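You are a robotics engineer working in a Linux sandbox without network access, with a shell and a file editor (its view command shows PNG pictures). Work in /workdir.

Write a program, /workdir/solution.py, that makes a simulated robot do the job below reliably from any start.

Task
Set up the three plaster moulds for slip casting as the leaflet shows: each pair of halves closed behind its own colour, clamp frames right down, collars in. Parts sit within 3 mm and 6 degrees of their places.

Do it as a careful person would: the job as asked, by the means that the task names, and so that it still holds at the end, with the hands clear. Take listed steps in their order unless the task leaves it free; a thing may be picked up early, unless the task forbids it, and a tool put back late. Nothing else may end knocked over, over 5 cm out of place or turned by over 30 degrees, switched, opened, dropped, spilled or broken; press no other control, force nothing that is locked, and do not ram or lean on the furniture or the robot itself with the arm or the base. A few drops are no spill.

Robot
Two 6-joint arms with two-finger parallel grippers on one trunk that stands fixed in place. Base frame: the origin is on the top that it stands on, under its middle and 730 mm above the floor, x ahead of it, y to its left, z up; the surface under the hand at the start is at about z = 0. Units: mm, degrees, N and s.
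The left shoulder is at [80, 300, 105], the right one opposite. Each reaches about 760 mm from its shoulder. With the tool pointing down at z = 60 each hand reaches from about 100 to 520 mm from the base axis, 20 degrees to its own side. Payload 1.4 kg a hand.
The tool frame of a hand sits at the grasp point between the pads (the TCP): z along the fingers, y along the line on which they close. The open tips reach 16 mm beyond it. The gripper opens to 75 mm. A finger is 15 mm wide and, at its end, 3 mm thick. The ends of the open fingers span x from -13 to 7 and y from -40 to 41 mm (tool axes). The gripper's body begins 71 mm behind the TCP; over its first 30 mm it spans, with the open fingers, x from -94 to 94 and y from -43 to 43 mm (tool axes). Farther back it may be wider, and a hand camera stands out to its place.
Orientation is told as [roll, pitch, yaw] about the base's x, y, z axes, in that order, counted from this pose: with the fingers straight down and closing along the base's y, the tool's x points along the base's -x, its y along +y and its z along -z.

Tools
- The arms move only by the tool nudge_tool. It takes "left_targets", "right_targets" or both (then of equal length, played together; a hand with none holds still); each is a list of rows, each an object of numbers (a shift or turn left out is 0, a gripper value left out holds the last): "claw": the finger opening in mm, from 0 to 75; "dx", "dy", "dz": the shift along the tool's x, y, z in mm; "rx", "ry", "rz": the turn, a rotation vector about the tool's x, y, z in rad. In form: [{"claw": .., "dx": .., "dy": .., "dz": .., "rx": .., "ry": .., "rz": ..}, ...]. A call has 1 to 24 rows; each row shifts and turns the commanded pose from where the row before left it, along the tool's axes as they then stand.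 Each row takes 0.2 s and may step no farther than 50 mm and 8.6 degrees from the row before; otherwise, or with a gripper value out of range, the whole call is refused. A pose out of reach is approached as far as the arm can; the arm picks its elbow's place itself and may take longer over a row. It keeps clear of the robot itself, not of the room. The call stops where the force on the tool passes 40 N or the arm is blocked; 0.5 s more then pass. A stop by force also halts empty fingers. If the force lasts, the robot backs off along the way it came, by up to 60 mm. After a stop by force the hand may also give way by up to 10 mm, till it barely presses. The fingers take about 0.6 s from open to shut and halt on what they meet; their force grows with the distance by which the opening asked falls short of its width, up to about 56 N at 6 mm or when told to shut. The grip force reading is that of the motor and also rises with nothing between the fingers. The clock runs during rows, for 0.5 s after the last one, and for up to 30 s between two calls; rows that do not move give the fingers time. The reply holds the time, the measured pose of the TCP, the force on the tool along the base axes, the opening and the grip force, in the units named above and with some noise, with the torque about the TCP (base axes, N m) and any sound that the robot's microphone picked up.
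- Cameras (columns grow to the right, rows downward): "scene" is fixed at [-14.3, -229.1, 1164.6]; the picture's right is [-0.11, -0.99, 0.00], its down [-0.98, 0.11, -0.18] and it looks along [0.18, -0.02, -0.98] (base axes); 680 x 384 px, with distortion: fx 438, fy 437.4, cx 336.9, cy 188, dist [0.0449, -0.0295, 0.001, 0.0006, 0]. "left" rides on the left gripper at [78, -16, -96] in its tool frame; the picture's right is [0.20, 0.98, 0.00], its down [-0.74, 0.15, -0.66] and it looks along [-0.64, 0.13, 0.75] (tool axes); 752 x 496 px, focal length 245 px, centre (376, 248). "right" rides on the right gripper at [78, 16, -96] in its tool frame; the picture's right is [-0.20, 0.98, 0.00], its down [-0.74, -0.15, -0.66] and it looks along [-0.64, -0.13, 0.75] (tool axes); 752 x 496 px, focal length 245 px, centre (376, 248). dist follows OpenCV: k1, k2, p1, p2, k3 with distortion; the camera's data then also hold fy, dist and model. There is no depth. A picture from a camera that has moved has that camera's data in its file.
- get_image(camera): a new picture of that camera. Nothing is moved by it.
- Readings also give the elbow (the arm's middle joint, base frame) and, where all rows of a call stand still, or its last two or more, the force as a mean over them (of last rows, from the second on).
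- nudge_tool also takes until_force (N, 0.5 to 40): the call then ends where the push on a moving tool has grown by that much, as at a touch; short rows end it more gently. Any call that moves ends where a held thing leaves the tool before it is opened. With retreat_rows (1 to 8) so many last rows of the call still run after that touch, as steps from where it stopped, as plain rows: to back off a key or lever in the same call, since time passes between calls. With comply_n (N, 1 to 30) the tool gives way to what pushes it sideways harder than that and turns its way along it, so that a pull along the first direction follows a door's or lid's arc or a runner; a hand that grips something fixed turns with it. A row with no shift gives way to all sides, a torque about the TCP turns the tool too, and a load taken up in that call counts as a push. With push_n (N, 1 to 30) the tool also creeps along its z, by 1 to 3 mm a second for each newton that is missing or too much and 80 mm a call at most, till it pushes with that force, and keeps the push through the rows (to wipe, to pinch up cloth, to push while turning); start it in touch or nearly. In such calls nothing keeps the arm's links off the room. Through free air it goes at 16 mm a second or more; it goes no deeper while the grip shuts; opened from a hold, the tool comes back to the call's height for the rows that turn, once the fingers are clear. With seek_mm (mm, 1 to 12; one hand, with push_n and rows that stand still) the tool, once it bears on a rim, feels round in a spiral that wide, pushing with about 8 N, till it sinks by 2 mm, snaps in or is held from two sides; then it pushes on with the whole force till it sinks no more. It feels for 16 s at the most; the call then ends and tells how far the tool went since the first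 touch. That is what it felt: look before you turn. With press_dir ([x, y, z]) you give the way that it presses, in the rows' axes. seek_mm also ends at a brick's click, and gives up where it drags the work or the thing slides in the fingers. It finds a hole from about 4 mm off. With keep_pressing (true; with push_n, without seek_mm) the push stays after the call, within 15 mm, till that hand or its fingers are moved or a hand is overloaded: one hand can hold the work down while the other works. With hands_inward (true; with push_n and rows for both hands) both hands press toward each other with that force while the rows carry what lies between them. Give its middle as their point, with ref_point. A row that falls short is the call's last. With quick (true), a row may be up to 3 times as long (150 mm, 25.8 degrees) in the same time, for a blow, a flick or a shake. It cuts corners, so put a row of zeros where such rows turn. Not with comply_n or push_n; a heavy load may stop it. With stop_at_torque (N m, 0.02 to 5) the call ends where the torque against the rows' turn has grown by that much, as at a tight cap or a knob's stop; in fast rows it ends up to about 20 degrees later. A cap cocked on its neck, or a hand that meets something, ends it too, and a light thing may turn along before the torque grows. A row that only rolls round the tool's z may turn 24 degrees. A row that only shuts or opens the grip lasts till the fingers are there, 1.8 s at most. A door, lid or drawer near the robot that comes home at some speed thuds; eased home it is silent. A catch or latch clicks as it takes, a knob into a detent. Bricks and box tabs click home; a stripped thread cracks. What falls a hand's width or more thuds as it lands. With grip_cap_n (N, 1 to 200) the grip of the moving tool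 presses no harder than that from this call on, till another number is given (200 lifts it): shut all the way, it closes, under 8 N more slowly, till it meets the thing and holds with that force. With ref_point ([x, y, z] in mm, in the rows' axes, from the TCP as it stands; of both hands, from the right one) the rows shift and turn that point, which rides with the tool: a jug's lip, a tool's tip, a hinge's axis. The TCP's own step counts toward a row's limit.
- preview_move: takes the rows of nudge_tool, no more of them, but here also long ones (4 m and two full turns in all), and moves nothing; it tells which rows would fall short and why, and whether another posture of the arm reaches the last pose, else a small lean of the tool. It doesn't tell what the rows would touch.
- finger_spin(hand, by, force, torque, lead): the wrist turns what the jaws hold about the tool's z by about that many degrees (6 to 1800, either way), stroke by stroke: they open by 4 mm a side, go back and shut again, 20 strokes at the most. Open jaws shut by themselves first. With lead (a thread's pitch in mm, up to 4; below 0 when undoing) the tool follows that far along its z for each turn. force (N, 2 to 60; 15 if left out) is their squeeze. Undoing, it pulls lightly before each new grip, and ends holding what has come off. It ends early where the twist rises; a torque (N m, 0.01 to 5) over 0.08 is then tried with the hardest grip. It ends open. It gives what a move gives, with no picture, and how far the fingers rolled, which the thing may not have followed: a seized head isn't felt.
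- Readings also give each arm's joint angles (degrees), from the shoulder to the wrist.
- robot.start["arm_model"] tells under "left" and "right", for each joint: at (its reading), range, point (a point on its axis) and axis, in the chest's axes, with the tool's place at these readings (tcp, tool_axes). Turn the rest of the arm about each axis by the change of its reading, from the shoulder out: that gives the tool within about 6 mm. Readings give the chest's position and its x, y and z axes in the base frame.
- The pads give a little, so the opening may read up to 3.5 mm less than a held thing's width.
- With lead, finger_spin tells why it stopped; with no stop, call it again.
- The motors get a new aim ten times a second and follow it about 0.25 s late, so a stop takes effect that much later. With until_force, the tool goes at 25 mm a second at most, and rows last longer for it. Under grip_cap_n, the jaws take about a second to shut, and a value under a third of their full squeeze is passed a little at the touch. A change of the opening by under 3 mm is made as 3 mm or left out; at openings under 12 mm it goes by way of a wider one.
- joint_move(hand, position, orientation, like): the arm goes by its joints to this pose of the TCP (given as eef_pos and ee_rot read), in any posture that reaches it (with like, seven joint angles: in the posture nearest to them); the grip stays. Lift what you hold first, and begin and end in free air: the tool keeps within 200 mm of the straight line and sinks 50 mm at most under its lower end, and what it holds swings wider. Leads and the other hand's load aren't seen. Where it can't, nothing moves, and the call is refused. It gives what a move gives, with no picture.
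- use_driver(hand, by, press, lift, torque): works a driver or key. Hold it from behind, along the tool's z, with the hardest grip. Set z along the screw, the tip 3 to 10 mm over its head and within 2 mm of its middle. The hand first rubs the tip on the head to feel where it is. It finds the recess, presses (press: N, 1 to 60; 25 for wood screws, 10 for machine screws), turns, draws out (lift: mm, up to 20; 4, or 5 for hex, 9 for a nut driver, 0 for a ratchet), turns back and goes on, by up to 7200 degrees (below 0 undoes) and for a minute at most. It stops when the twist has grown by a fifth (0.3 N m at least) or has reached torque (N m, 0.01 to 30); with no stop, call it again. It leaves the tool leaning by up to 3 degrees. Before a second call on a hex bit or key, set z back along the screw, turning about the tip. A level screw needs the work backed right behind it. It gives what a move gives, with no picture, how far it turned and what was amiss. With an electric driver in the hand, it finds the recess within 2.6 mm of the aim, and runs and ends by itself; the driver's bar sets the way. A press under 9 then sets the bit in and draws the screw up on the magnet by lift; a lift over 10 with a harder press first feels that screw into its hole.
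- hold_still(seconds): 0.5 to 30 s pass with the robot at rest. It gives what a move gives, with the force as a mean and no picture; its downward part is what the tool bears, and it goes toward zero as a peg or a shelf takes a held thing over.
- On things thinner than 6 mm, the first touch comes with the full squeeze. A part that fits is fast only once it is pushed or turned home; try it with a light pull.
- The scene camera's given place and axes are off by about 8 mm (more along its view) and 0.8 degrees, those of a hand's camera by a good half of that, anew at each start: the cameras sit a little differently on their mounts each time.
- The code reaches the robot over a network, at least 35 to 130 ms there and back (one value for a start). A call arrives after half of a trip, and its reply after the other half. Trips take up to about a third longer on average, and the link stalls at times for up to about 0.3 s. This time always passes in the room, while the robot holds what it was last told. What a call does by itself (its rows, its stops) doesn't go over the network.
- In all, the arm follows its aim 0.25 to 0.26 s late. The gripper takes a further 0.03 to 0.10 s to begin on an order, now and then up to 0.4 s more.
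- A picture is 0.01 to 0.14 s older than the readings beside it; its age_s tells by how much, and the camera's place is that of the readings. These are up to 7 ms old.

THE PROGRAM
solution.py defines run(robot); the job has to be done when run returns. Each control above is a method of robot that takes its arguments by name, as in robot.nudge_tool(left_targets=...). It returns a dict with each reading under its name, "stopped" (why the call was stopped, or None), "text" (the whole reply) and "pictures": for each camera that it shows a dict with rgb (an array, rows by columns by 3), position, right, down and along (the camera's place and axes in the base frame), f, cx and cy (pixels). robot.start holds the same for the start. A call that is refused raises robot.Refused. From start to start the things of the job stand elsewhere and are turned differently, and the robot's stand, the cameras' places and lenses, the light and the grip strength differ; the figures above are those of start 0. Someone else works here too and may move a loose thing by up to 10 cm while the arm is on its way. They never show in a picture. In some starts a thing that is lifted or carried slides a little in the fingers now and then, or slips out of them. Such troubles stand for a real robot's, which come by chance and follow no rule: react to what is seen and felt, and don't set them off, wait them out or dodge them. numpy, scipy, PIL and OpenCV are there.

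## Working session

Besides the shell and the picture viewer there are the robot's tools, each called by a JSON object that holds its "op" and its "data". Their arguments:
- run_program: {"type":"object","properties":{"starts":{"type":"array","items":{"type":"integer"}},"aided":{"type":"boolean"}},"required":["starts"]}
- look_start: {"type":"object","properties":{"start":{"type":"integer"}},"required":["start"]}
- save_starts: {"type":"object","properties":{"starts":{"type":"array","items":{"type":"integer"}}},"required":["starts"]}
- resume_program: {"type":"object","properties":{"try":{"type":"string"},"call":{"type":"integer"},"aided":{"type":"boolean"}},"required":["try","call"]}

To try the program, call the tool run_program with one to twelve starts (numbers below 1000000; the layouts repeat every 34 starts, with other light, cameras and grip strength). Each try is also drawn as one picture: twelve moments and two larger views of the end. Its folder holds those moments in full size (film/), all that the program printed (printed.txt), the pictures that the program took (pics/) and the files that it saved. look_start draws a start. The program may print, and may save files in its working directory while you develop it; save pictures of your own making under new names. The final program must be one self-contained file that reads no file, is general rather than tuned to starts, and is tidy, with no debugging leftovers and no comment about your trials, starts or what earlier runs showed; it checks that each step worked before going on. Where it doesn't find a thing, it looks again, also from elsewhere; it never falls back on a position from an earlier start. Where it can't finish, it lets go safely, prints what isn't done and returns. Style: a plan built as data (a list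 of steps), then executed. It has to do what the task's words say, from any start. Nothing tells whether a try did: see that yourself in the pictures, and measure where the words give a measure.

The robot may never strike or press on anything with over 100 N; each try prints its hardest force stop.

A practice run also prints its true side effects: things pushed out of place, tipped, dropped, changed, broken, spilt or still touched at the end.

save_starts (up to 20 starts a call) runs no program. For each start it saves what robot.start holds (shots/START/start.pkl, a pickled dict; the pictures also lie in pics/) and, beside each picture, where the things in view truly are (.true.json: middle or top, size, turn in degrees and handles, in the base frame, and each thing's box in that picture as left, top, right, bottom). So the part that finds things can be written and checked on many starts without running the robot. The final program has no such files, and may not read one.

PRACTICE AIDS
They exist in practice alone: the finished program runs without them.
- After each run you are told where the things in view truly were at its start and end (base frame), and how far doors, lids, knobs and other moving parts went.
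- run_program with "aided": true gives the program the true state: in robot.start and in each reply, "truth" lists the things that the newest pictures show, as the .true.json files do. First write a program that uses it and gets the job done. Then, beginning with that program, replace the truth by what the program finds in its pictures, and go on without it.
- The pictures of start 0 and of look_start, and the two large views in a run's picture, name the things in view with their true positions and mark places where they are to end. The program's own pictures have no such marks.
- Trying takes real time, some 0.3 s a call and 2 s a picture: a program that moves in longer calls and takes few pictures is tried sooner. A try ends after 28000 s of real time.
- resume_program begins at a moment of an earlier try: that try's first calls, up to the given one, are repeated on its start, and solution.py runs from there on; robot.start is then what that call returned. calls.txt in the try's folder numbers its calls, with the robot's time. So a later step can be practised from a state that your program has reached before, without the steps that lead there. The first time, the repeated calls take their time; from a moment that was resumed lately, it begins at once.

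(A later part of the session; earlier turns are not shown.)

```bash
cd /workdir; cat src/i_hands.py
```

```text
# ---------------------------------------------------------------- picking and placing

class Trouble(Exception):
    """A move did not go as meant."""


class NoWay(Trouble):
    """A move was not begun, since something is in the way."""


SURVEY = [(0, 300, 205, 14, 0), (0, 170, 200, 14, 0), (45, 170, 200, 14, 0), (90, 170, 200, 14, 0),
          (45, 280, 205, 14, 0), (45, 260, 205, 14, 110), (-10, 280, 205, 14, 70), (-40, 280, 205, 14, 0),
          (-45, 170, 200, 14, 0), (-90, 170, 200, 14, 0), (-45, 230, 205, 14, -110)]
PARKED = (45, 270, 205, 14, 0)
SQUEEZES = (30, 56)
AT_BITE = pose(BITE)


def slack(across, height, tilt, yaw):
    return np.array([across, across, height, tilt * DEG, tilt * DEG, yaw * DEG])


class Load:
    """A thing in the fingers. It may swing between the pads and now and then slides, but stays flat against them."""
    DISTRUST = 6                      # picture after picture has the same faults

    def __init__(self, thing, move, held):
        self.thing, self.move, self.pose, self.width = thing, move, held, move.grip.width
        self.doubt, self.origin = self.play(1), thing.pose @ move.twin
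        self.misses = 0               # how often in a row it did not show as it should

    def about_bite(self, doubt):
        arm = lever(self.pose[:3, 3] - BITE)
        return arm @ doubt @ arm.T

    def play(self, scale):
        return self.about_bite(spread((scale, 0.4, scale), (0.5, 1.5 * scale, 0.5)))

    def follow(self, view, things):
        """Mends its pose in the tool's axes by a picture."""
        shape, axes, seen = self.thing.shape, in_axes(view.mount), inv(view.mount) @ self.pose
        near, own = in_front(view, shape, view.camera @ seen, things), axes @ self.doubt @ axes.T
        fit = fit_shape(view, shape, seen, (seen, self.DISTRUST * np.linalg.inv(own)), near, (3, 2, 2))
        if fit.support < 0.72:
            slid = max((track(view, shape, seen, axes @ self.play(scale) @ axes.T, near) for scale in (1.5, 4)),
                       key=lambda f: f.support)
            if slid.support > max(0.55, 1.25 * fit.support):
                fit, own = slid, axes @ self.play(1.5) @ axes.T
                log("== SLID", show(offset(self.pose, view.mount @ fit.seen)))  #DEV
        log("load", round(fit.support, 2), show(offset(self.pose, view.mount @ fit.seen)))  #DEV
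        self.misses = 0 if fit.support > 0.5 else self.misses + 1
        if not self.misses:
            self.pose = view.mount @ fit.seen
            self.doubt = axes.T @ np.linalg.inv(np.linalg.inv(own) + fit.info / self.DISTRUST) @ axes
        self.doubt = self.doubt + self.about_bite(spread((0.07, 0.04, 0.07), (0.07, 0.7, 0.07)))


class Hands:
    """Moves the arms, one at a time, by what their cameras see."""

    def __init__(self, robot):
        self.arms = [Arm(robot, hand) for hand in HANDS]
        self.world = World(self.arms)
        self.sight = Sight(robot, self.world)
        self.arm = self.load = self.aimed = None

    def go(self, path, **options):
        stopped = drive({self.arm: path}, **options)
        if self.load and self.arm.opening < self.load.width - 9:
            thing, thing.pose = self.load.thing, self.world.tool(self.arm) @ self.load.pose
            self.load = self.aimed = None
            thing.lose()
            raise Trouble(f"the {thing.shape.name} slipped out")
        if stopped:
            raise Trouble(f"the {self.arm.hand} arm was stopped: {stopped}")

    def travel(self, goal, **options):
        """Takes the working arm to a posture, around whatever is in the way."""
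        arm, other = sorted(self.arms, key=lambda arm: arm is not self.arm)
        points = hand_points(round(arm.opening / 5) * 5)
        if self.load:
            points = np.vstack([points, apply(self.load.pose, shape_points(self.load.thing.shape))])
        paths = transits(self.world, Terrain(self.sight, (), other), arm, goal, points, 0 if self.load else 120)
        path = next((path for path in paths if "would meet" not in arm.preview(path, options.get("claw"))), None)
        if path is None:
            raise NoWay("there is no free way")
        log("travel", arm.hand, [arm.linkage.tool(q)[:3, 3].round() for q in path])  #DEV
        self.go([q for q in path for _ in range(2)], stride=32 if self.load else 45, **options)

    def permits(self, arm, tool, opening):
        """Whether the arm can take a pose without meeting the robot's own body; if not, it shuns that pose."""
        q = self.world.posture(arm, shifted(tool, -7 * Z))
        path = [*(aloft(arm.linkage, end, 200, 0) for end in (arm.aim, q)), aloft(arm.linkage, q, 120), q]
        text = arm.preview(path, min(75, opening))
        if "body" in text and "last pose" in text:
            log("== shun", arm.hand, tool[:3, 3].round())  #DEV
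            arm.shunned.append((tool, np.inf))
            return False
        return True

    def use(self, arm):
        """Makes an arm the working one, and parks the other."""
        if self.arm not in (None, arm):
            self.travel(lookout(self.arm.linkage, *PARKED), claw=75)
        self.arm = arm

    def survey(self):
        """Both cameras look over their halves of the table, and visit its middle at different times."""
        views = []
        for stands in zip(SURVEY, SURVEY[:1] + SURVEY[:0:-1]):
            paths = {arm: [lookout(arm.linkage, *stand)] for arm, stand in zip(self.arms, stands)}
            if not views:
                for arm, path in paths.items():
                    path.insert(0, np.r_[arm.q[0], path[0][1:5], arm.q[5]])
            drive(paths, claw=75, rest=2)
            views += [self.sight.snap(arm) for arm in self.arms]
        drive({arm: [lookout(arm.linkage, *PARKED)] for arm in self.arms})
        return views

    def views_of(self, spot, count, *first):
        """Looks at a spot from several sides, one by one."""
        stands = viewpoints(self.world, Terrain(self.sight), spot, count, [self.arm] if self.load else self.arms)
        for arm, q in sorted(stands, key=lambda stand: stand[0] is not self.arm):
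            with contextlib.suppress(NoWay):
                self.use(arm)
                self.travel(q, claw=None if self.load else 75, rest=2)
                yield self.look(*first)

    def look(self, *first):
        """Takes a picture with the working hand; gives it with the fits of the things in it."""
        view, hiders = self.sight.snap(self.arm), []
        if self.load:
            self.load.follow(view, self.world.things)
            hiders = [(self.load.thing.shape, inv(view.mount) @ self.load.pose)]
        for bed in self.world.things:
            if bed.shape is BED_SHAPE and any(thing is bed or thing.rides_on(bed) for thing in first):
                self.world.loosen(bed, self.sight.sway(bed))
        fits = self.sight.follow(view, first, hiders)
        for shape, seen in hiders:
            view.free &= ~view.painted(shape.corners, seen, 3)
        if self.load and self.load.misses == 3:
            raise Trouble(f"what the fingers hold does not look like the {self.load.thing.shape.name}")
        return view, fits

    @property
    def frame(self):
        """What the hand is steered by: its load, or else the point between its fingertips."""
        return self.load.pose if self.load else AT_BITE

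    def error(self, goal):
        return offset(self.world.tool(self.arm) @ self.frame, goal)

    def height(self, goal):
        return -self.error(goal)[2]

    def steer(self, goal, within, drag=0.0, stride=12, rest=3, **options):
        """A short, straight move to the goal. With a drag, the wrist aims that far past it, to overcome friction."""
        tool = self.world.tool(self.arm)
        q, start = self.world.posture(self.arm, goal, self.frame, within), tool @ self.frame
        if self.arm.linkage.room(q) < -2 * DEG or np.abs(q - self.arm.q).max() > 45 * DEG:
            raise Trouble("the goal is out of reach")
        slopes = lever(start[:3, 3] - tool[:3, 3]) @ self.arm.linkage.jacobian(q)
        q[3:] += np.linalg.solve(slopes[[0, 1, 5], 3:], drag * unit((goal - start)[:3, 3] * (1, 1, 0)))
        path = [q]
        if norm(goal[:3, 3] - start[:3, 3]) > 30:
            path.insert(0, self.world.posture(self.arm, stepped(start, offset(start, goal) / 2), self.frame))
        log("steer", show(offset(start, goal)), ((q - self.arm.link) / DEG).round(2), drag or "")  #DEV
        self.go(path, stride=stride, rest=rest, **options)

    def align(self, goal, within, watched, tries=4):
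        """Steers and looks until the hand is at the goal, which is worked out anew after each look."""
        for _ in range(tries):
            if (np.abs(self.error(goal())) < within).all():
                break
            self.steer(goal(), within)
            self.look(*watched)
        log("aligned", show(self.error(goal())))  #DEV
        return (np.abs(self.error(goal())) < 2.5 * within).all()

    def rise(self, by, **options):
        """Draws the hand up along its pads, as far as the wrist allows."""
        tool = self.world.tool(self.arm)
        path = [self.world.posture(self.arm, raised(tool, height)) for height in np.linspace(0, by, 5)[1:]]
        path = [q for q in path if self.arm.linkage.room(q) > DEG and np.abs(q - self.arm.q).max() < 45 * DEG]
        if len(path) < 4:
            path.append(aloft(self.arm.linkage, path[-1] if path else self.arm.link, tool[2, 3] + by))
        self.go(path, stride=15, **options)

    def back_off(self):
        """Draws the hand up from wherever a move went wrong, and shuns the pose that it was making for."""
        if self.aimed is not None:
            self.arm.shunned.append((self.aimed, 2.5))
            self.aimed = None
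        with contextlib.suppress(Trouble):
            if self.arm and self.world.tool(self.arm)[2, 3] < 150:
                self.rise(45)

    def confirm(self, thing, doubt):
        """Looks whether a thing is still there, though it may have been shifted by so much."""
        self.world.loosen(thing, doubt)
        view, fits = self.look(thing)
        if thing in fits:
            near = in_front(view, thing.shape, thing.pose, set(self.world.things) - {thing})
            likeness = 1 if thing.shape is BED_SHAPE else view.likeness(thing.shape, fits[thing], near)
            log("confirm", fits[thing].support, likeness)  #DEV
            if fits[thing].support < 0.45 or likeness < 0.1:
                thing.lose()
                self.aimed = None
                raise Trouble(f"the {thing.shape.name} is not where it was")

    def straddle(self, thing, tool_in_thing, width):
        """Brings the open fingers down on both sides of a thing."""
        def goal(height=0.0):
            return raised(thing.pose @ tool_in_thing, height) @ AT_BITE

        def clear():
            return ((apply(thing.pose, thing.shape.outline) - goal()[:3, 3]) @ upward(goal())).max() + 10

        high, self.aimed = goal(clear() + 45), thing.pose @ tool_in_thing
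        q = self.world.posture(self.arm, high, AT_BITE)
        if self.arm.linkage.room(q) < 3 * DEG or norm(offset(self.world.tool(self.arm, q) @ AT_BITE, high)) > 1:
            q = aloft(self.arm.linkage, self.world.posture(self.arm, goal(), AT_BITE), high[2, 3] + 8)
        self.travel(q, claw=min(75, width + SLACK), rest=2)
        self.confirm(thing, spread((4, 4, 0.2), (0.2, 0.2, 4)))
        self.steer(goal(clear() + 6), None, stride=20)
        self.confirm(thing, spread((1.5, 1.5, 0.2), (0.2, 0.2, 1.5)))
        if not self.align(lambda: goal(clear() + 6), slack(2.5, 6, 3, 3), [thing], 3):
            raise Trouble(f"the fingers can't be brought over the {thing.shape.name}")
        self.steer(goal(1), None)
        self.confirm(thing, spread((1, 1, 0.2), (0.2, 0.2, 1)))
        within = slack(0.9, 2, 2, 1.2) if len(thing.shape.parts) > 1 else slack(1.4, 1.6, 3, 2.5)
        if not self.align(goal, within, [thing], 3):
            raise Trouble(f"the fingers don't get down beside the {thing.shape.name}")

    def grasp(self, thing, move):
        """Takes hold of a thing; the fingers' opening tells whether they have it, and whether a pair is closed."""
        self.use(move.arm)
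        grip = move.grip
        self.straddle(thing, move.twin @ grip.pose, grip.width)
        bite, meant = inv(thing.pose @ move.twin) @ self.world.tool(self.arm) @ AT_BITE, grip.pose @ AT_BITE
        across = meant[:3, 1].round()
        bite = shifted(bite, across * (across @ (meant - bite)[:3, 3]))
        for squeeze in SQUEEZES:
            self.go([self.arm.link], claw=0, rest=4, free=False, grip_cap_n=squeeze)
            excess = self.arm.opening - grip.width
            log("closed", self.arm.opening, show(in_axes(meant) @ offset(meant, bite)))  #DEV
            if -6 < excess < (9 if grip.askew else 0.3 if grip.width > 40 else 2.5):
                if excess < 0.3:
                    bite[:3, :3] = aligning(bite[:3, 1], across) @ bite[:3, :3]
                self.load, thing.absent = Load(thing, move, AT_BITE @ inv(bite)), True
                return
        self.let_go(grip.width)
        thing.lose()
        raise Trouble(f"the {thing.shape.name} was not gripped well")

    def lift(self):
        self.rise(28, rest=2)
        self.look()

    def let_go(self, width):
        self.load = None
        self.go([], free=False)
        self.go([self.arm.link], claw=min(75, width + SLACK), rest=3, free=False)

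    def release(self, place, doubt, base=None):
        """Opens the fingers, draws back and looks whether the thing has come to rest where it should."""
        thing, tool = self.load.thing, self.world.tool(self.arm)
        self.world.put(thing, place, doubt, base)
        self.let_go(self.load.width)
        self.rise(apply(thing.pose, thing.shape.outline)[:, 2].max() - apply(tool, BITE)[2] + 25, rest=2)
        self.aimed = None
        self.confirm(thing, spread(0.1, 0.1))

    def bring(self, goal, height):
        """Carries the load to some height over the goal."""
        self.aimed = goal @ inv(self.frame)
        self.travel(self.world.posture(self.arm, shifted(goal, height * Z), self.frame), rest=2)

    def press(self, goal, watched, drag=0.0):
        """Aims the load at a goal that it may not get to; the arm's own give makes the push."""
        self.steer(goal, slack(0.5, 1, 2.5, 1), drag, stride=5, free=False)
        self.look(*watched)

    def set_down(self, goal):
        """Stands the load on level ground."""
        self.bring(goal, 22)
        self.look()
        self.align(lambda: shifted(goal, 7 * Z), slack(5, 3, 2, 6), (), 2)
        goal = shifted(goal, -self.error(goal)[:3] * (1, 1, 0))
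        for push in (2.5, 5):
            self.press(shifted(goal, -push * Z), ())
            if self.height(goal) < 1.2:
                break
        thing = self.load.thing
        self.release(self.world.tool(self.arm) @ self.load.pose, spread((1.5, 1.5, 2), 2.5))
        self.world.put(thing, *self.sight.seat(thing.shape, thing.pose))

    def lay_down(self):
        """Lowers the load where it is, until it touches, and lets it go."""
        held = self.world.tool(self.arm) @ self.load.pose
        drops = np.linspace(0, apply(held, self.load.thing.shape.outline)[:, 2].min() + 10, 6)[1:]
        drive({self.arm: [self.world.posture(self.arm, shifted(held, -drop * Z), self.frame) for drop in drops]},
              free=False, until_force=10)
        self.let_go(self.load.width)
        self.rise(70)

    def arc(self):
        """The load's step as the shoulder alone lowers it by a millimetre, and the shoulder's turn for that."""
        arm = self.world.tool(self.arm)[:3, :3] @ self.frame[:3, 3]
        slope = lever(arm) @ self.arm.linkage.jacobian(self.arm.q)[:, 1]
        return slope / -slope[2], 1 / -slope[2]

    def poise(self, goal, watched, tilt, highest):
        """Holds the load a little over the goal, just where the shoulder alone would lower it there."""
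        def over():
            height = self.height(goal())
            return stepped(goal(), -self.arc()[0] * (height if 1.5 < height < highest else (1.5 + highest) / 2))

        self.align(over, slack(0.55, 1.4, tilt, 0.8), watched, 5)

    def dip(self, by, watched):
        """Lowers the load by the shoulder alone: the other joints stay at rest, so that it does not stray."""
        q = self.arm.link
        q[1] += by * self.arc()[1]
        log("dip", round(by, 1))  #DEV
        self.go([q], stride=4, rest=2, free=False)
        self.look(*watched)

    def land(self, goal, within, watched):
        """Stands the load on its foot; where it comes down too far off, lifts it and tries again."""
        for attempt in range(5):
            log("landing", attempt, show(in_axes(goal()) @ self.error(goal())))  #DEV
            if (np.abs(self.error(goal())) < slack(within, 1.3, 2.5, 1.5) * (1 + max(0, attempt - 1) / 4)).all():
                return
            if attempt < 4:
                self.poise(goal, watched, 1.5, 4.5)
                self.dip(self.height(goal()) + 2.5, watched)
                if self.height(goal()) > 1.2:
                    self.dip(self.height(goal()) + 4, watched)
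        raise Trouble(f"the {self.load.thing.shape.name} does not come down in its place")

    def sink(self, goal, depth, watched):
        """Lowers the load step by step. On the rim it is dragged toward its goal; further down it is pushed harder."""
        self.dip(self.height(goal()) - depth + 5.5, watched)
        before, stuck = depth - 1.5, 0
        for _ in range(10):
            height = self.height(goal())
            stuck, before = stuck + 1 if height > before - 1 else 0, height
            log("sinking", stuck, show(self.error(goal())))  #DEV
            if height < 1 + 0.8 * stuck and height < depth / 2:
                return True
            if stuck > 2:
                break
            if height > depth - 3:
                self.press(goal() @ pose((height - 3 - 2 * stuck) * Z), watched, 2 * stuck)
            else:
                self.press(goal() @ pose((max(height - 8, -2.5) - 3 * stuck) * Z), watched)
        return False

    def insert(self, goal, depth, watched):
        """Lowers the load into or over what takes it; where it lands on the rim, tries again a little to the side."""
        bed = watched[0]
        for aside in (0 * X, 0 * X, X, -X, Y, -Y):
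            self.poise(lambda: goal() @ pose(0.8 * aside + depth * Z), watched, 2, 6)
            on_bed = inv(bed.pose) @ goal() @ pose(0.8 * aside)
            if self.sink(lambda: bed.pose @ on_bed, depth, watched):
                return True
        return False
```

```bash
cd /workdir; cat src/j_job.py src/e_world.py
```

```text
# ---------------------------------------------------------------- the job

SEARCHED = [np.array([x, y, 20.0]) for x in (60, 230, 400) for y in range(-500, 501, 200)]
LEVEL = np.array([1, 1, 0, 0, 0, 1])
NUDGED = spread((2, 2, 0.1), (0.05, 0.05, 0.7))     # how far the bed may have gone since it was last seen


class Job:
    PATIENCE = 12                     # troubles without getting any further, before it gives up

    def __init__(self, robot, stages):
        self.hands, self.stages = Hands(robot), stages
        self.world, self.sight = self.hands.world, self.hands.sight
        self.done, self.placed, self.doubted = set(), {}, set()
        self.redone = dict.fromkeys(POCKETS, 0)
        self.chance = np.random.default_rng(0)

    @property
    def bed(self):
        return next((thing for thing in self.world.things if thing.shape is BED_SHAPE), None)

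    def step(self, stage, colour):
        return next((s for steps in self.stages for s in steps if (s.stage, s.colour) == (stage, colour)), None)

    def mould(self, colour):
        return [thing for step, thing in self.placed.items() if step.colour == colour]

    def loose(self):
        return [thing for thing in self.world.things if thing.shape.radius < 100 and not thing.absent
                and thing not in self.placed.values()]

    def strays(self):
        """The loose things that lie on the bed, the topmost first."""
        back, bounds = inv(self.bed.pose), np.ptp(BED_SHAPE.outline[:, :2], axis=0) / 2 + 5
        return sorted((t for t in self.loose() if (np.abs(apply(back, t.centre) - BED_SHAPE.centre)[:2] < bounds).all()),
                      key=lambda t: -t.centre[2])

    def misfit(self, step, thing, place=None):
        """How a thing lies against the step's place, in the bed's axes."""
        seen = inv(self.bed.pose) @ (thing.pose if place is None else place)
        errors = np.array([offset(step.place, seen @ twin) for twin in thing.shape.twins])
        return errors[np.abs(errors[:, 5]).argmin()] * (1, 1, 1, 1, 1, thing.shape is not COLLAR_SHAPE)

    def sits(self, step, thing, leeway=0.0):
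        """Whether a thing is in the step's place; a half may still have some way to go."""
        error = self.misfit(step, thing)
        return not thing.lost and norm(error[:2]) < 2.7 + 2 * bool(step.gap) + leeway and -4 < error[2] < 2.6 + leeway \
            and max(norm(error[3:5]), abs(error[5])) < (4.5 + leeway) * DEG

    def base(self, step):
        """What the step's part comes to stand on."""
        stage = "foot" if step.gap else step.fits
        return self.placed.get(self.step(stage, step.colour), self.bed)

    def rocks(self, colour):
        """Whether a load in that pocket may tip the bed over the board's edge, one way or the other."""
        depth = on_board(self.sight.board.pose, apply(self.bed.pose, POCKETS[colour] * X))
        return depth > -10 if angle(self.bed.pose[:3, 2], Z) > 1.5 * DEG else depth < 10

    def goal(self, step):
        """The step's place, lined up with the part that it has to fit."""
        other = self.step(step.fits, step.colour)
        shift = step.follows * LEVEL * self.misfit(other, self.placed[other]) if other else np.zeros(6)
        return self.bed.pose @ stepped(step.place, shift) @ pose(-step.gap * X)

    def take_stock(self):
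        views = self.hands.survey()
        self.sight.settle(views)
        self.sight.take_stock(views)
        self.sight.cloth = self.sight.clutter(views)
        log_scene(self)  #DEV

    def search(self, shape, near=None):
        """Looks for a thing of that shape: first around a place where it was, then all over the table."""
        spots = [(spot + self.chance.uniform(-50, 50, 3) * (1, 1, 0), 2) for spot in SEARCHED]
        if near is not None:
            spots = [(np.r_[near[:2], 20], 5), *sorted(spots, key=lambda spot: norm(spot[0] - near))]
        views, wanted = [], self.sight.missing()[shape]
        for spot, count in spots:
            for i, (view, _) in enumerate(self.hands.views_of(spot, count)):
                views = views[-11:] + [view]
                if len(views) > 1:
                    self.sight.take_stock(views, POSSIBLE if len(views) > 3 else SURE, True, i in (2, 4))
                if self.sight.missing().get(shape, 0) < wanted:
                    log_scene(self)  #DEV
                    return
        raise Trouble(f"a {shape.name} is nowhere to be seen")

    def recover(self, thing):
        """Looks for a thing that has left its place; it may have knocked against what stood near."""
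        log("== LOST", thing.shape.name, thing.centre.round())  #DEV
        riders = {rider: inv(thing.pose) @ rider.pose for rider in self.placed.values() if thing is self.bed}
        for rider in riders:
            rider.absent = True
        for other in self.loose():
            if norm((other.centre - thing.centre)[:2]) < 120:
                self.world.loosen(other, spread((3, 3, 0.2), (0.2, 0.2, 4)))
        self.doubted.update(step.colour for step, part in self.placed.items()
                            if part in riders or norm((part.centre - thing.centre)[:2]) < 130)
        self.search(thing.shape, thing.centre)
        for rider, place in riders.items():
            self.world.put(rider, thing.pose @ place, spread((1, 1, 0.2), (0.2, 0.2, 1.5)), rider.base)

    def join(self, step):
        """From now on, the two halves of a mould count as one thing."""
        halves = {s: self.placed.pop(s) for s in list(self.placed) if s.colour == step.colour and s.gap}
        middle = LEVEL * np.mean([self.misfit(*half) for half in halves.items()], 0)
        self.world.things = [thing for thing in self.world.things if thing not in halves.values()]
        self.world.add(step.shape, self.bed.pose @ stepped(step.place, middle), spread((1, 1, 0.3), 0.5),
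                       self.base(step))

    def split(self, pair):
        """A pair that did not close or has come apart counts as two halves again; the right one has to be set anew."""
        colour = pair.shape.patches[0][0]
        log("== SPLIT", colour)  #DEV
        self.world.things.remove(pair)
        for step in (self.step("left half", colour), self.step("right half", colour)):
            place = pair.pose @ pose(turn=step.place[:3, :3]) @ pose(-X)
            self.placed[step] = self.world.add(step.shape, place, spread((2, 2, 0.5), (0.5, 0.5, 3)), self.base(step))
        self.undo(step)
        self.doubted.add(colour)

    def undo(self, step):
        """Strikes off a step, and the later ones of the same mould."""
        log("== UNDO", step)  #DEV
        order = [other for steps in self.stages for other in steps if other.colour == step.colour]
        for other in order[order.index(step):]:
            if self.placed.pop(other, None) or not other.gap:
                self.done.discard(other)

    def inspect(self, colour):
        """Looks at a mould from two sides, and strikes off the steps whose parts are not in their places."""
        spot = apply(self.bed.pose, (POCKETS[colour], 0, 50))
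        things = self.mould(colour) + [thing for thing in self.strays() if norm((thing.centre - spot)[:2]) < 50]
        uppers = [thing for thing in things if thing.shape is not FOOT_SHAPE] or things
        plays = {thing: step.play for step, thing in self.placed.items()}
        self.world.loosen(self.bed, NUDGED)
        for thing in uppers:
            play = min(1.5, plays.get(thing, np.inf) / 3)
            self.world.loosen(thing, spread((play, play, 0.8), (0.5, 0.5, 1.3 * play)))
        looks = [fits for _, fits in self.hands.views_of(spot, 2, self.bed, *uppers)]
        if not looks:
            raise Trouble(f"the {colour} mould can't be looked at")
        for thing in uppers:
            if max((fits[thing].support for fits in looks if thing in fits), default=1) < 0.45:
                thing.lose()
        self.doubted.discard(colour)
        for step, thing in list(self.placed.items()):
            if step.colour == colour: log("== SEEN", step, show(self.misfit(step, thing)), [round(f[thing].support, 2) for f in looks if thing in f])  #DEV
            if thing in uppers and step in self.done and not self.sits(step, thing, 0.3 * min(self.redone[colour], 3)):
                self.redone[colour] += 1
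                self.undo(step)

    def choose(self, steps):
        """The cheapest next move for any of the steps, with its thing and its step; or one that clears the way."""
        strays, shapes, options = self.strays(), [step.shape for step in steps], []
        wanted = [thing for thing in strays or self.loose() if thing.shape in shapes]
        blocking = [thing for thing in strays if thing not in wanted
                    or sum(norm((thing.centre - other.centre)[:2]) < 60 for other in strays) > 1]
        for thing in () if blocking else wanted:
            router = Router(self.sight, thing)
            for step in (step for step in steps if step.shape is thing.shape):
                goal = self.bed.pose @ step.place
                options.append((router.route(goal, ending(router, step, goal, self.mould(step.colour))), thing, step))
        if not any(move for move, _, _ in options):
            blocking = blocking[:1] or [thing for thing in self.loose() if any(
                0 < norm(thing.centre - other.centre) < 100 for other in wanted)]
            options = [(Router(self.sight, thing).removal(), thing, None) for thing in blocking]
        if not any(move for move, _, _ in options):
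            raise Trouble(f"there is no way to do the {steps[0]}")
        move, thing, step = min((option for option in options if option[0]),
                                key=lambda option: option[0].cost + 6 * (bool(option[2]) and self.rocks(option[2].colour)))
        ends = thing.pose @ move.twin @ move.grip.pose, move.goal @ move.grip.pose
        if all(self.hands.permits(move.arm, tool, move.grip.width + SLACK) for tool in ends):
            return move, thing, step
        return self.choose(steps)

    def do(self, move, thing, step):
        hands, bed = self.hands, self.bed
        log("== DO", step or thing.shape.name, move.arm.hand, move.final, round(move.cost, 1), thing.centre.round(), round(angle(move.grip.pose[:3, 2], -Z) / DEG), move.grip.askew); log_scene(self, 0)  #DEV
        hands.grasp(thing, move)
        if not move.final:
            hands.lift()
            return hands.set_down(move.goal)
        side = min(thing.shape.twins, key=lambda twin: norm(offset(bed.pose @ step.place @ twin, move.goal)[3:]))
        watched = [bed, *self.mould(step.colour)]

        def goal():
            return self.goal(step) @ side

        if (np.abs(hands.error(goal())) < slack(6, 6, 10, 10)).all():
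            hands.look(*watched)
        else:
            hands.lift()
            hands.bring(goal() @ pose(-step.slide * X), max(step.depth + 16, 22))
            hands.confirm(bed, NUDGED)
            if step.slide:
                hands.align(lambda: goal() @ pose((-step.slide / 3, 0, 3.5)), slack(2, 2, 2, 2), watched, 1)
        self.doubted.add(step.colour)
        if not step.depth:
            hands.land(goal, 1.4 if step.gap else 1.0, watched)
        elif not hands.insert(goal, step.depth, watched):
            if step.shape is FRAME_SHAPE:
                self.undo(self.step(step.fits, step.colour))
            raise Trouble(f"the {step} does not go in")
        base = self.base(step)
        self.world.loosen(bed, NUDGED / 8)
        for part in watched[1:]:
            if part.shape is not FOOT_SHAPE and part.base.shape is FOOT_SHAPE:
                self.world.loosen(part, spread((1, 1, 0.05), (0.05, 0.05, 1)))
        aside, play = np.clip(-in_axes(goal()) @ hands.error(goal()), -step.play, step.play), min(1, step.play * 0.7)
        hands.release(goal() @ stepped(np.eye(4), LEVEL * aside), spread((play, play, 1.2), (1, 1, 1.5)), base)
        log("== RESULT", step, show(self.misfit(step, thing)), [show(self.misfit(s, t)) for s, t in self.placed.items() if t in watched[2:]])  #DEV
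        self.done.add(step)
        self.placed[step] = thing
        if all(self.sits(other, part) for other, part in self.placed.items() if other.colour == step.colour):
            self.doubted.discard(step.colour)
            seated = bed.pose @ stepped(step.place, LEVEL * self.misfit(step, thing))
            self.world.put(thing, seated, spread((0.8 * play, 0.8 * play, 0.3), (0.3, 0.3, 1.2)), base)

    def put_away(self):
        """Sets the load down on free ground, or else where it came from; it has to be made out afresh there."""
        load = self.hands.load
        load.thing.pose = self.world.tool(self.hands.arm) @ load.pose
        place = Router(self.sight, load.thing).refuge(load.move)
        log("== PUT AWAY", place is not None and place[:3, 3].round())  #DEV
        self.hands.set_down(load.origin if place is None else place)
        if not self.bed.lost:
            load.thing.lose()

    def advance(self, steps):
        """Puts right what a trouble has left, or else does the next thing toward these steps."""
        for thing in self.loose():
            if thing.misses > 2:
                thing.lose()
        for pair in [thing for thing in self.world.things if thing.lost and len(thing.shape.parts) > 1]:
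            self.split(pair)
        lost = [thing for thing in self.world.things if thing.lost]
        unseen = [step.shape for step in steps if step.shape in self.sight.missing()]
        if not self.bed:
            self.search(BED_SHAPE)
        elif self.bed.lost:
            self.recover(self.bed)
        elif self.hands.load:
            self.put_away()
        elif self.doubted:
            self.inspect(min(self.doubted))
        elif lost:
            self.recover(lost[0])
        elif unseen:
            self.search(unseen[0])
        elif not steps[0].shape:
            self.inspect(steps[0].colour)
            self.done.update(steps[:self.open_steps() == steps])
        else:
            if len(steps[0].shape.parts) > 1 and all(thing.shape is not steps[0].shape for thing in self.world.things):
                self.join(steps[0])
            self.do(*self.choose(steps))

    def open_steps(self):
        """What is left of the first stage that is not done."""
        return next(filter(None, ([step for step in steps if step not in self.done] for steps in self.stages)), [])

    def run(self):
        self.take_stock()
        troubles = furthest = 0
        while (self.open_steps() or self.doubted) and troubles < self.PATIENCE:
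            before = len(self.done)
            try:
                self.advance(self.open_steps())
                troubles += len(self.done) < before
            except Trouble as trouble:
                log("== TROUBLE", trouble); log_scene(self, 0)  #DEV
                troubles += 1
                self.hands.back_off()
            if len(self.done) > furthest:
                troubles, furthest = 0, len(self.done)
        self.finish()

    def finish(self):
        """Leaves the hands empty and clear, and tells what is not done."""
        for action in (self.put_away, self.hands.lay_down):
            with contextlib.suppress(Trouble):
                if self.hands.load:
                    action()
        with contextlib.suppress(Trouble):
            self.hands.use(None)
        undone = [str(step) for stage in self.stages for step in stage
                  if step not in self.done or step in self.placed and not self.sits(step, self.placed[step], 0.3)]
        undone += [f"a new look at the {colour} mould" for colour in sorted(self.doubted)]
        print(f"Not done: {', '.join(undone)}." if undone else "All three moulds are set up.")


def run(robot):
    Job(robot, leaflet_steps()).run()


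# ---------------------------------------------------------------- where the hands and the things truly are

def spread(place, turn):
    """A pose's covariance from its standard deviations in mm and in degrees."""
    return np.diag(np.r_[np.broadcast_to(place, 3), np.broadcast_to(turn, 3) * DEG] ** 2)


def in_axes(frame):
    """Maps a step in the outer axes to the same step in the frame's axes."""
    return np.kron(np.eye(2), frame[:3, :3].T)


# An arm's errors: joint offsets, joint play, its stand, its hand, and a rest that changes with the posture.
ERROR_MEANS = np.array([np.array([0, 0.5, 0, 0, 0, 0]) * DEG, np.array([0.1, 0.05, 0, 0.1, 0.12, 0.15]) * DEG,
                        [0, 0, 0, 0, -0.8 * DEG, 0], [-1.5, 0, 0, 0, 0, 0], np.zeros(6)])
ERROR_SIGMAS = np.array([np.array([0.8, 0.8, 2.2, 3, 1.5, 1.5]) * DEG, np.array([5, 5, 3, 15, 10, 25]) * DEG / 100,
                         [10, 3, 6, 0.4 * DEG, 0.9 * DEG, 0.3 * DEG], [1.5, 1.5, 3, *[0.3 * DEG] * 3],
                         [1.2, 1.2, 1.2, *[0.4 * DEG] * 3]])


@dataclass(eq=False)
class Thing:
    shape: Shape
    pose: np.ndarray
    slot: np.ndarray          # its rows in the world's covariance
    base: object = None       # the thing that it rides on
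    absent: bool = False      # it is not at that pose any more
    lost: bool = False        # and it has to be looked for
    misses: int = 0           # how often in a row it did not show where it should

    @property
    def centre(self):
        return apply(self.pose, self.shape.centre)

    def lose(self):
        self.absent = self.lost = True

    def rides_on(self, other):
        return self.base is not None and (self.base is other or self.base.rides_on(other))


class World:
    """A Kalman filter over the errors of both arms and the poses of all things."""

    def __init__(self, arms):
        self.arms, self.things = arms, []
        self.errors = {arm.hand: ERROR_MEANS.copy() for arm in arms}
        self.slots = {arm.hand: i * 30 + np.arange(30) for i, arm in enumerate(arms)}
        self.last_postures = {arm.hand: arm.q for arm in arms}
        self.covariance = np.diag(np.tile(ERROR_SIGMAS.ravel() ** 2, len(arms)))

    def add(self, shape, place, doubt, base=None):
        size = len(self.covariance)
        self.covariance = np.pad(self.covariance, (0, 6))
        self.things.append(Thing(shape, place, size + np.arange(6)))
        self.put(self.things[-1], place, doubt, base)
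        return self.things[-1]

    def put(self, thing, place, doubt, base=None):
        """Gives a thing a new pose, whose doubt is its own or comes on top of that of the thing that it rides on."""
        thing.pose, thing.base, thing.absent, thing.lost, thing.misses = place, base, False, False, 0
        self.covariance[thing.slot], self.covariance[:, thing.slot] = 0, 0
        if base:
            arm = lever(place[:3, 3] - base.pose[:3, 3])
            self.covariance[thing.slot] = arm @ self.covariance[base.slot]
            self.covariance[:, thing.slot] = self.covariance[:, base.slot] @ arm.T
        self.covariance[np.ix_(thing.slot, thing.slot)] += doubt

    def loosen(self, thing, doubt):
        """Allows that a thing has been moved, with all that rides on it."""
        things = [thing, *(other for other in self.things if other.rides_on(thing))]
        rows = np.concatenate([other.slot for other in things])
        spreading = np.vstack([lever(other.pose[:3, 3] - thing.pose[:3, 3]) for other in things])
        self.covariance[np.ix_(rows, rows)] += spreading @ doubt @ spreading.T

    def tool(self, arm, q=None):
        """The tool's true pose now, or in another posture with the play in its middle."""
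        offsets, play, stand, hand, rest = self.errors[arm.hand]
        plain = arm.linkage.tool((arm.q - play * arm.lash if q is None else q) + offsets)
        return stepped(plain, lever(plain[:3, 3] - arm.linkage.base) @ stand + in_axes(plain).T @ hand + rest)

    def camera(self, arm):
        return self.tool(arm) @ arm.mount

    def posture(self, arm, goal, frame=np.eye(4), slack=None):
        """The posture that truly brings a frame that rides on the tool to the goal.

        Given some slack, the big joints, which move by jerks, stay at rest where the others will do.
        """
        offsets = self.errors[arm.hand][0]
        fresh = arm.linkage.solve(goal @ inv(frame)) - offsets
        tries = [] if slack is None else [(arm.link, [3, 4, 5]), (arm.link, [1, 3, 4, 5])]
        weights = np.ones(6) if slack is None else 1 / slack
        for q, joints in [*tries, (fresh if np.isfinite(fresh).all() else arm.link, list(range(6)))]:
            q = q.copy()
            for _ in range(5):
                tool = self.tool(arm, q)
                error = weights * offset(tool @ frame, goal)
                slopes = weights[:, None] * (lever(tool[:3, :3] @ frame[:3, 3]) @ arm.linkage.jacobian(q + offsets))
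                q[joints] += np.linalg.lstsq(slopes[:, joints], error, rcond=None)[0].clip(-0.3, 0.3)
            if np.abs(error).max() < 0.75 and arm.linkage.room(q) > 2 * DEG:
                break
        return q

    def advance(self, arm):
        """Lets the part of the arm's error that can't be foreseen fade as the arm moves."""
        travel = np.abs(arm.q - self.last_postures[arm.hand])
        self.last_postures[arm.hand] = arm.q
        kept, rows = math.exp(-travel.sum() / (40 * DEG) - 0.004), self.slots[arm.hand][24:]
        self.errors[arm.hand][4] *= kept
        self.covariance[rows] *= kept
        self.covariance[:, rows] *= kept
        loose = arm.linkage.jacobian(arm.q) * np.minimum(travel + 0.03 * DEG, 0.6 * ERROR_MEANS[1])
        self.covariance[np.ix_(rows, rows)] += (1 - kept ** 2) * np.diag(ERROR_SIGMAS[4] ** 2) + loose @ loose.T

    def sight(self, arm, thing):
        """The thing's expected pose in the camera, its slopes against the filter's state, and its covariance."""
        tool, joints = self.tool(arm), arm.linkage.jacobian(arm.q)
        own = np.hstack([joints, -joints * arm.lash, lever(tool[:3, 3] - arm.linkage.base), in_axes(tool).T, np.eye(6)])
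        camera = tool @ arm.mount
        slopes = np.zeros((6, len(self.covariance)))
        slopes[:, thing.slot] = in_axes(camera)
        slopes[:, self.slots[arm.hand]] = -in_axes(camera) @ lever(thing.pose[:3, 3] - tool[:3, 3]) @ own
        seen = inv(camera) @ thing.pose
        blur = spread(0.1 + norm(seen[:3, 3]) ** 2 / 150000, 0.15 if thing.shape.radius > 100 else 0.5)
        return seen, slopes, slopes @ self.covariance @ slopes.T + blur

    def observe(self, arm, thing, fit):
        """Takes in a fit; one that the filter would not have believed counts less."""
        seen, slopes, doubt = self.sight(arm, thing)
        pull = fit.pull - fit.info @ offset(fit.seen, seen)
        force = np.linalg.solve(np.eye(6) + fit.info @ doubt, pull)
        doubt = doubt * max(1.0, force @ doubt @ force / 25)
        gain = self.covariance @ slopes.T @ np.linalg.inv(np.eye(6) + fit.info @ doubt)
        change = gain @ pull
        self.covariance -= gain @ fit.info @ slopes @ self.covariance
        self.covariance = (self.covariance + self.covariance.T) / 2
        for other in self.arms:
            self.errors[other.hand] += change[self.slots[other.hand]].reshape(5, 6)
            other.play = self.errors[other.hand][1].clip(0.03 * DEG, DEG)
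        for other in self.things:
            other.pose = stepped(other.pose, change[other.slot])
```

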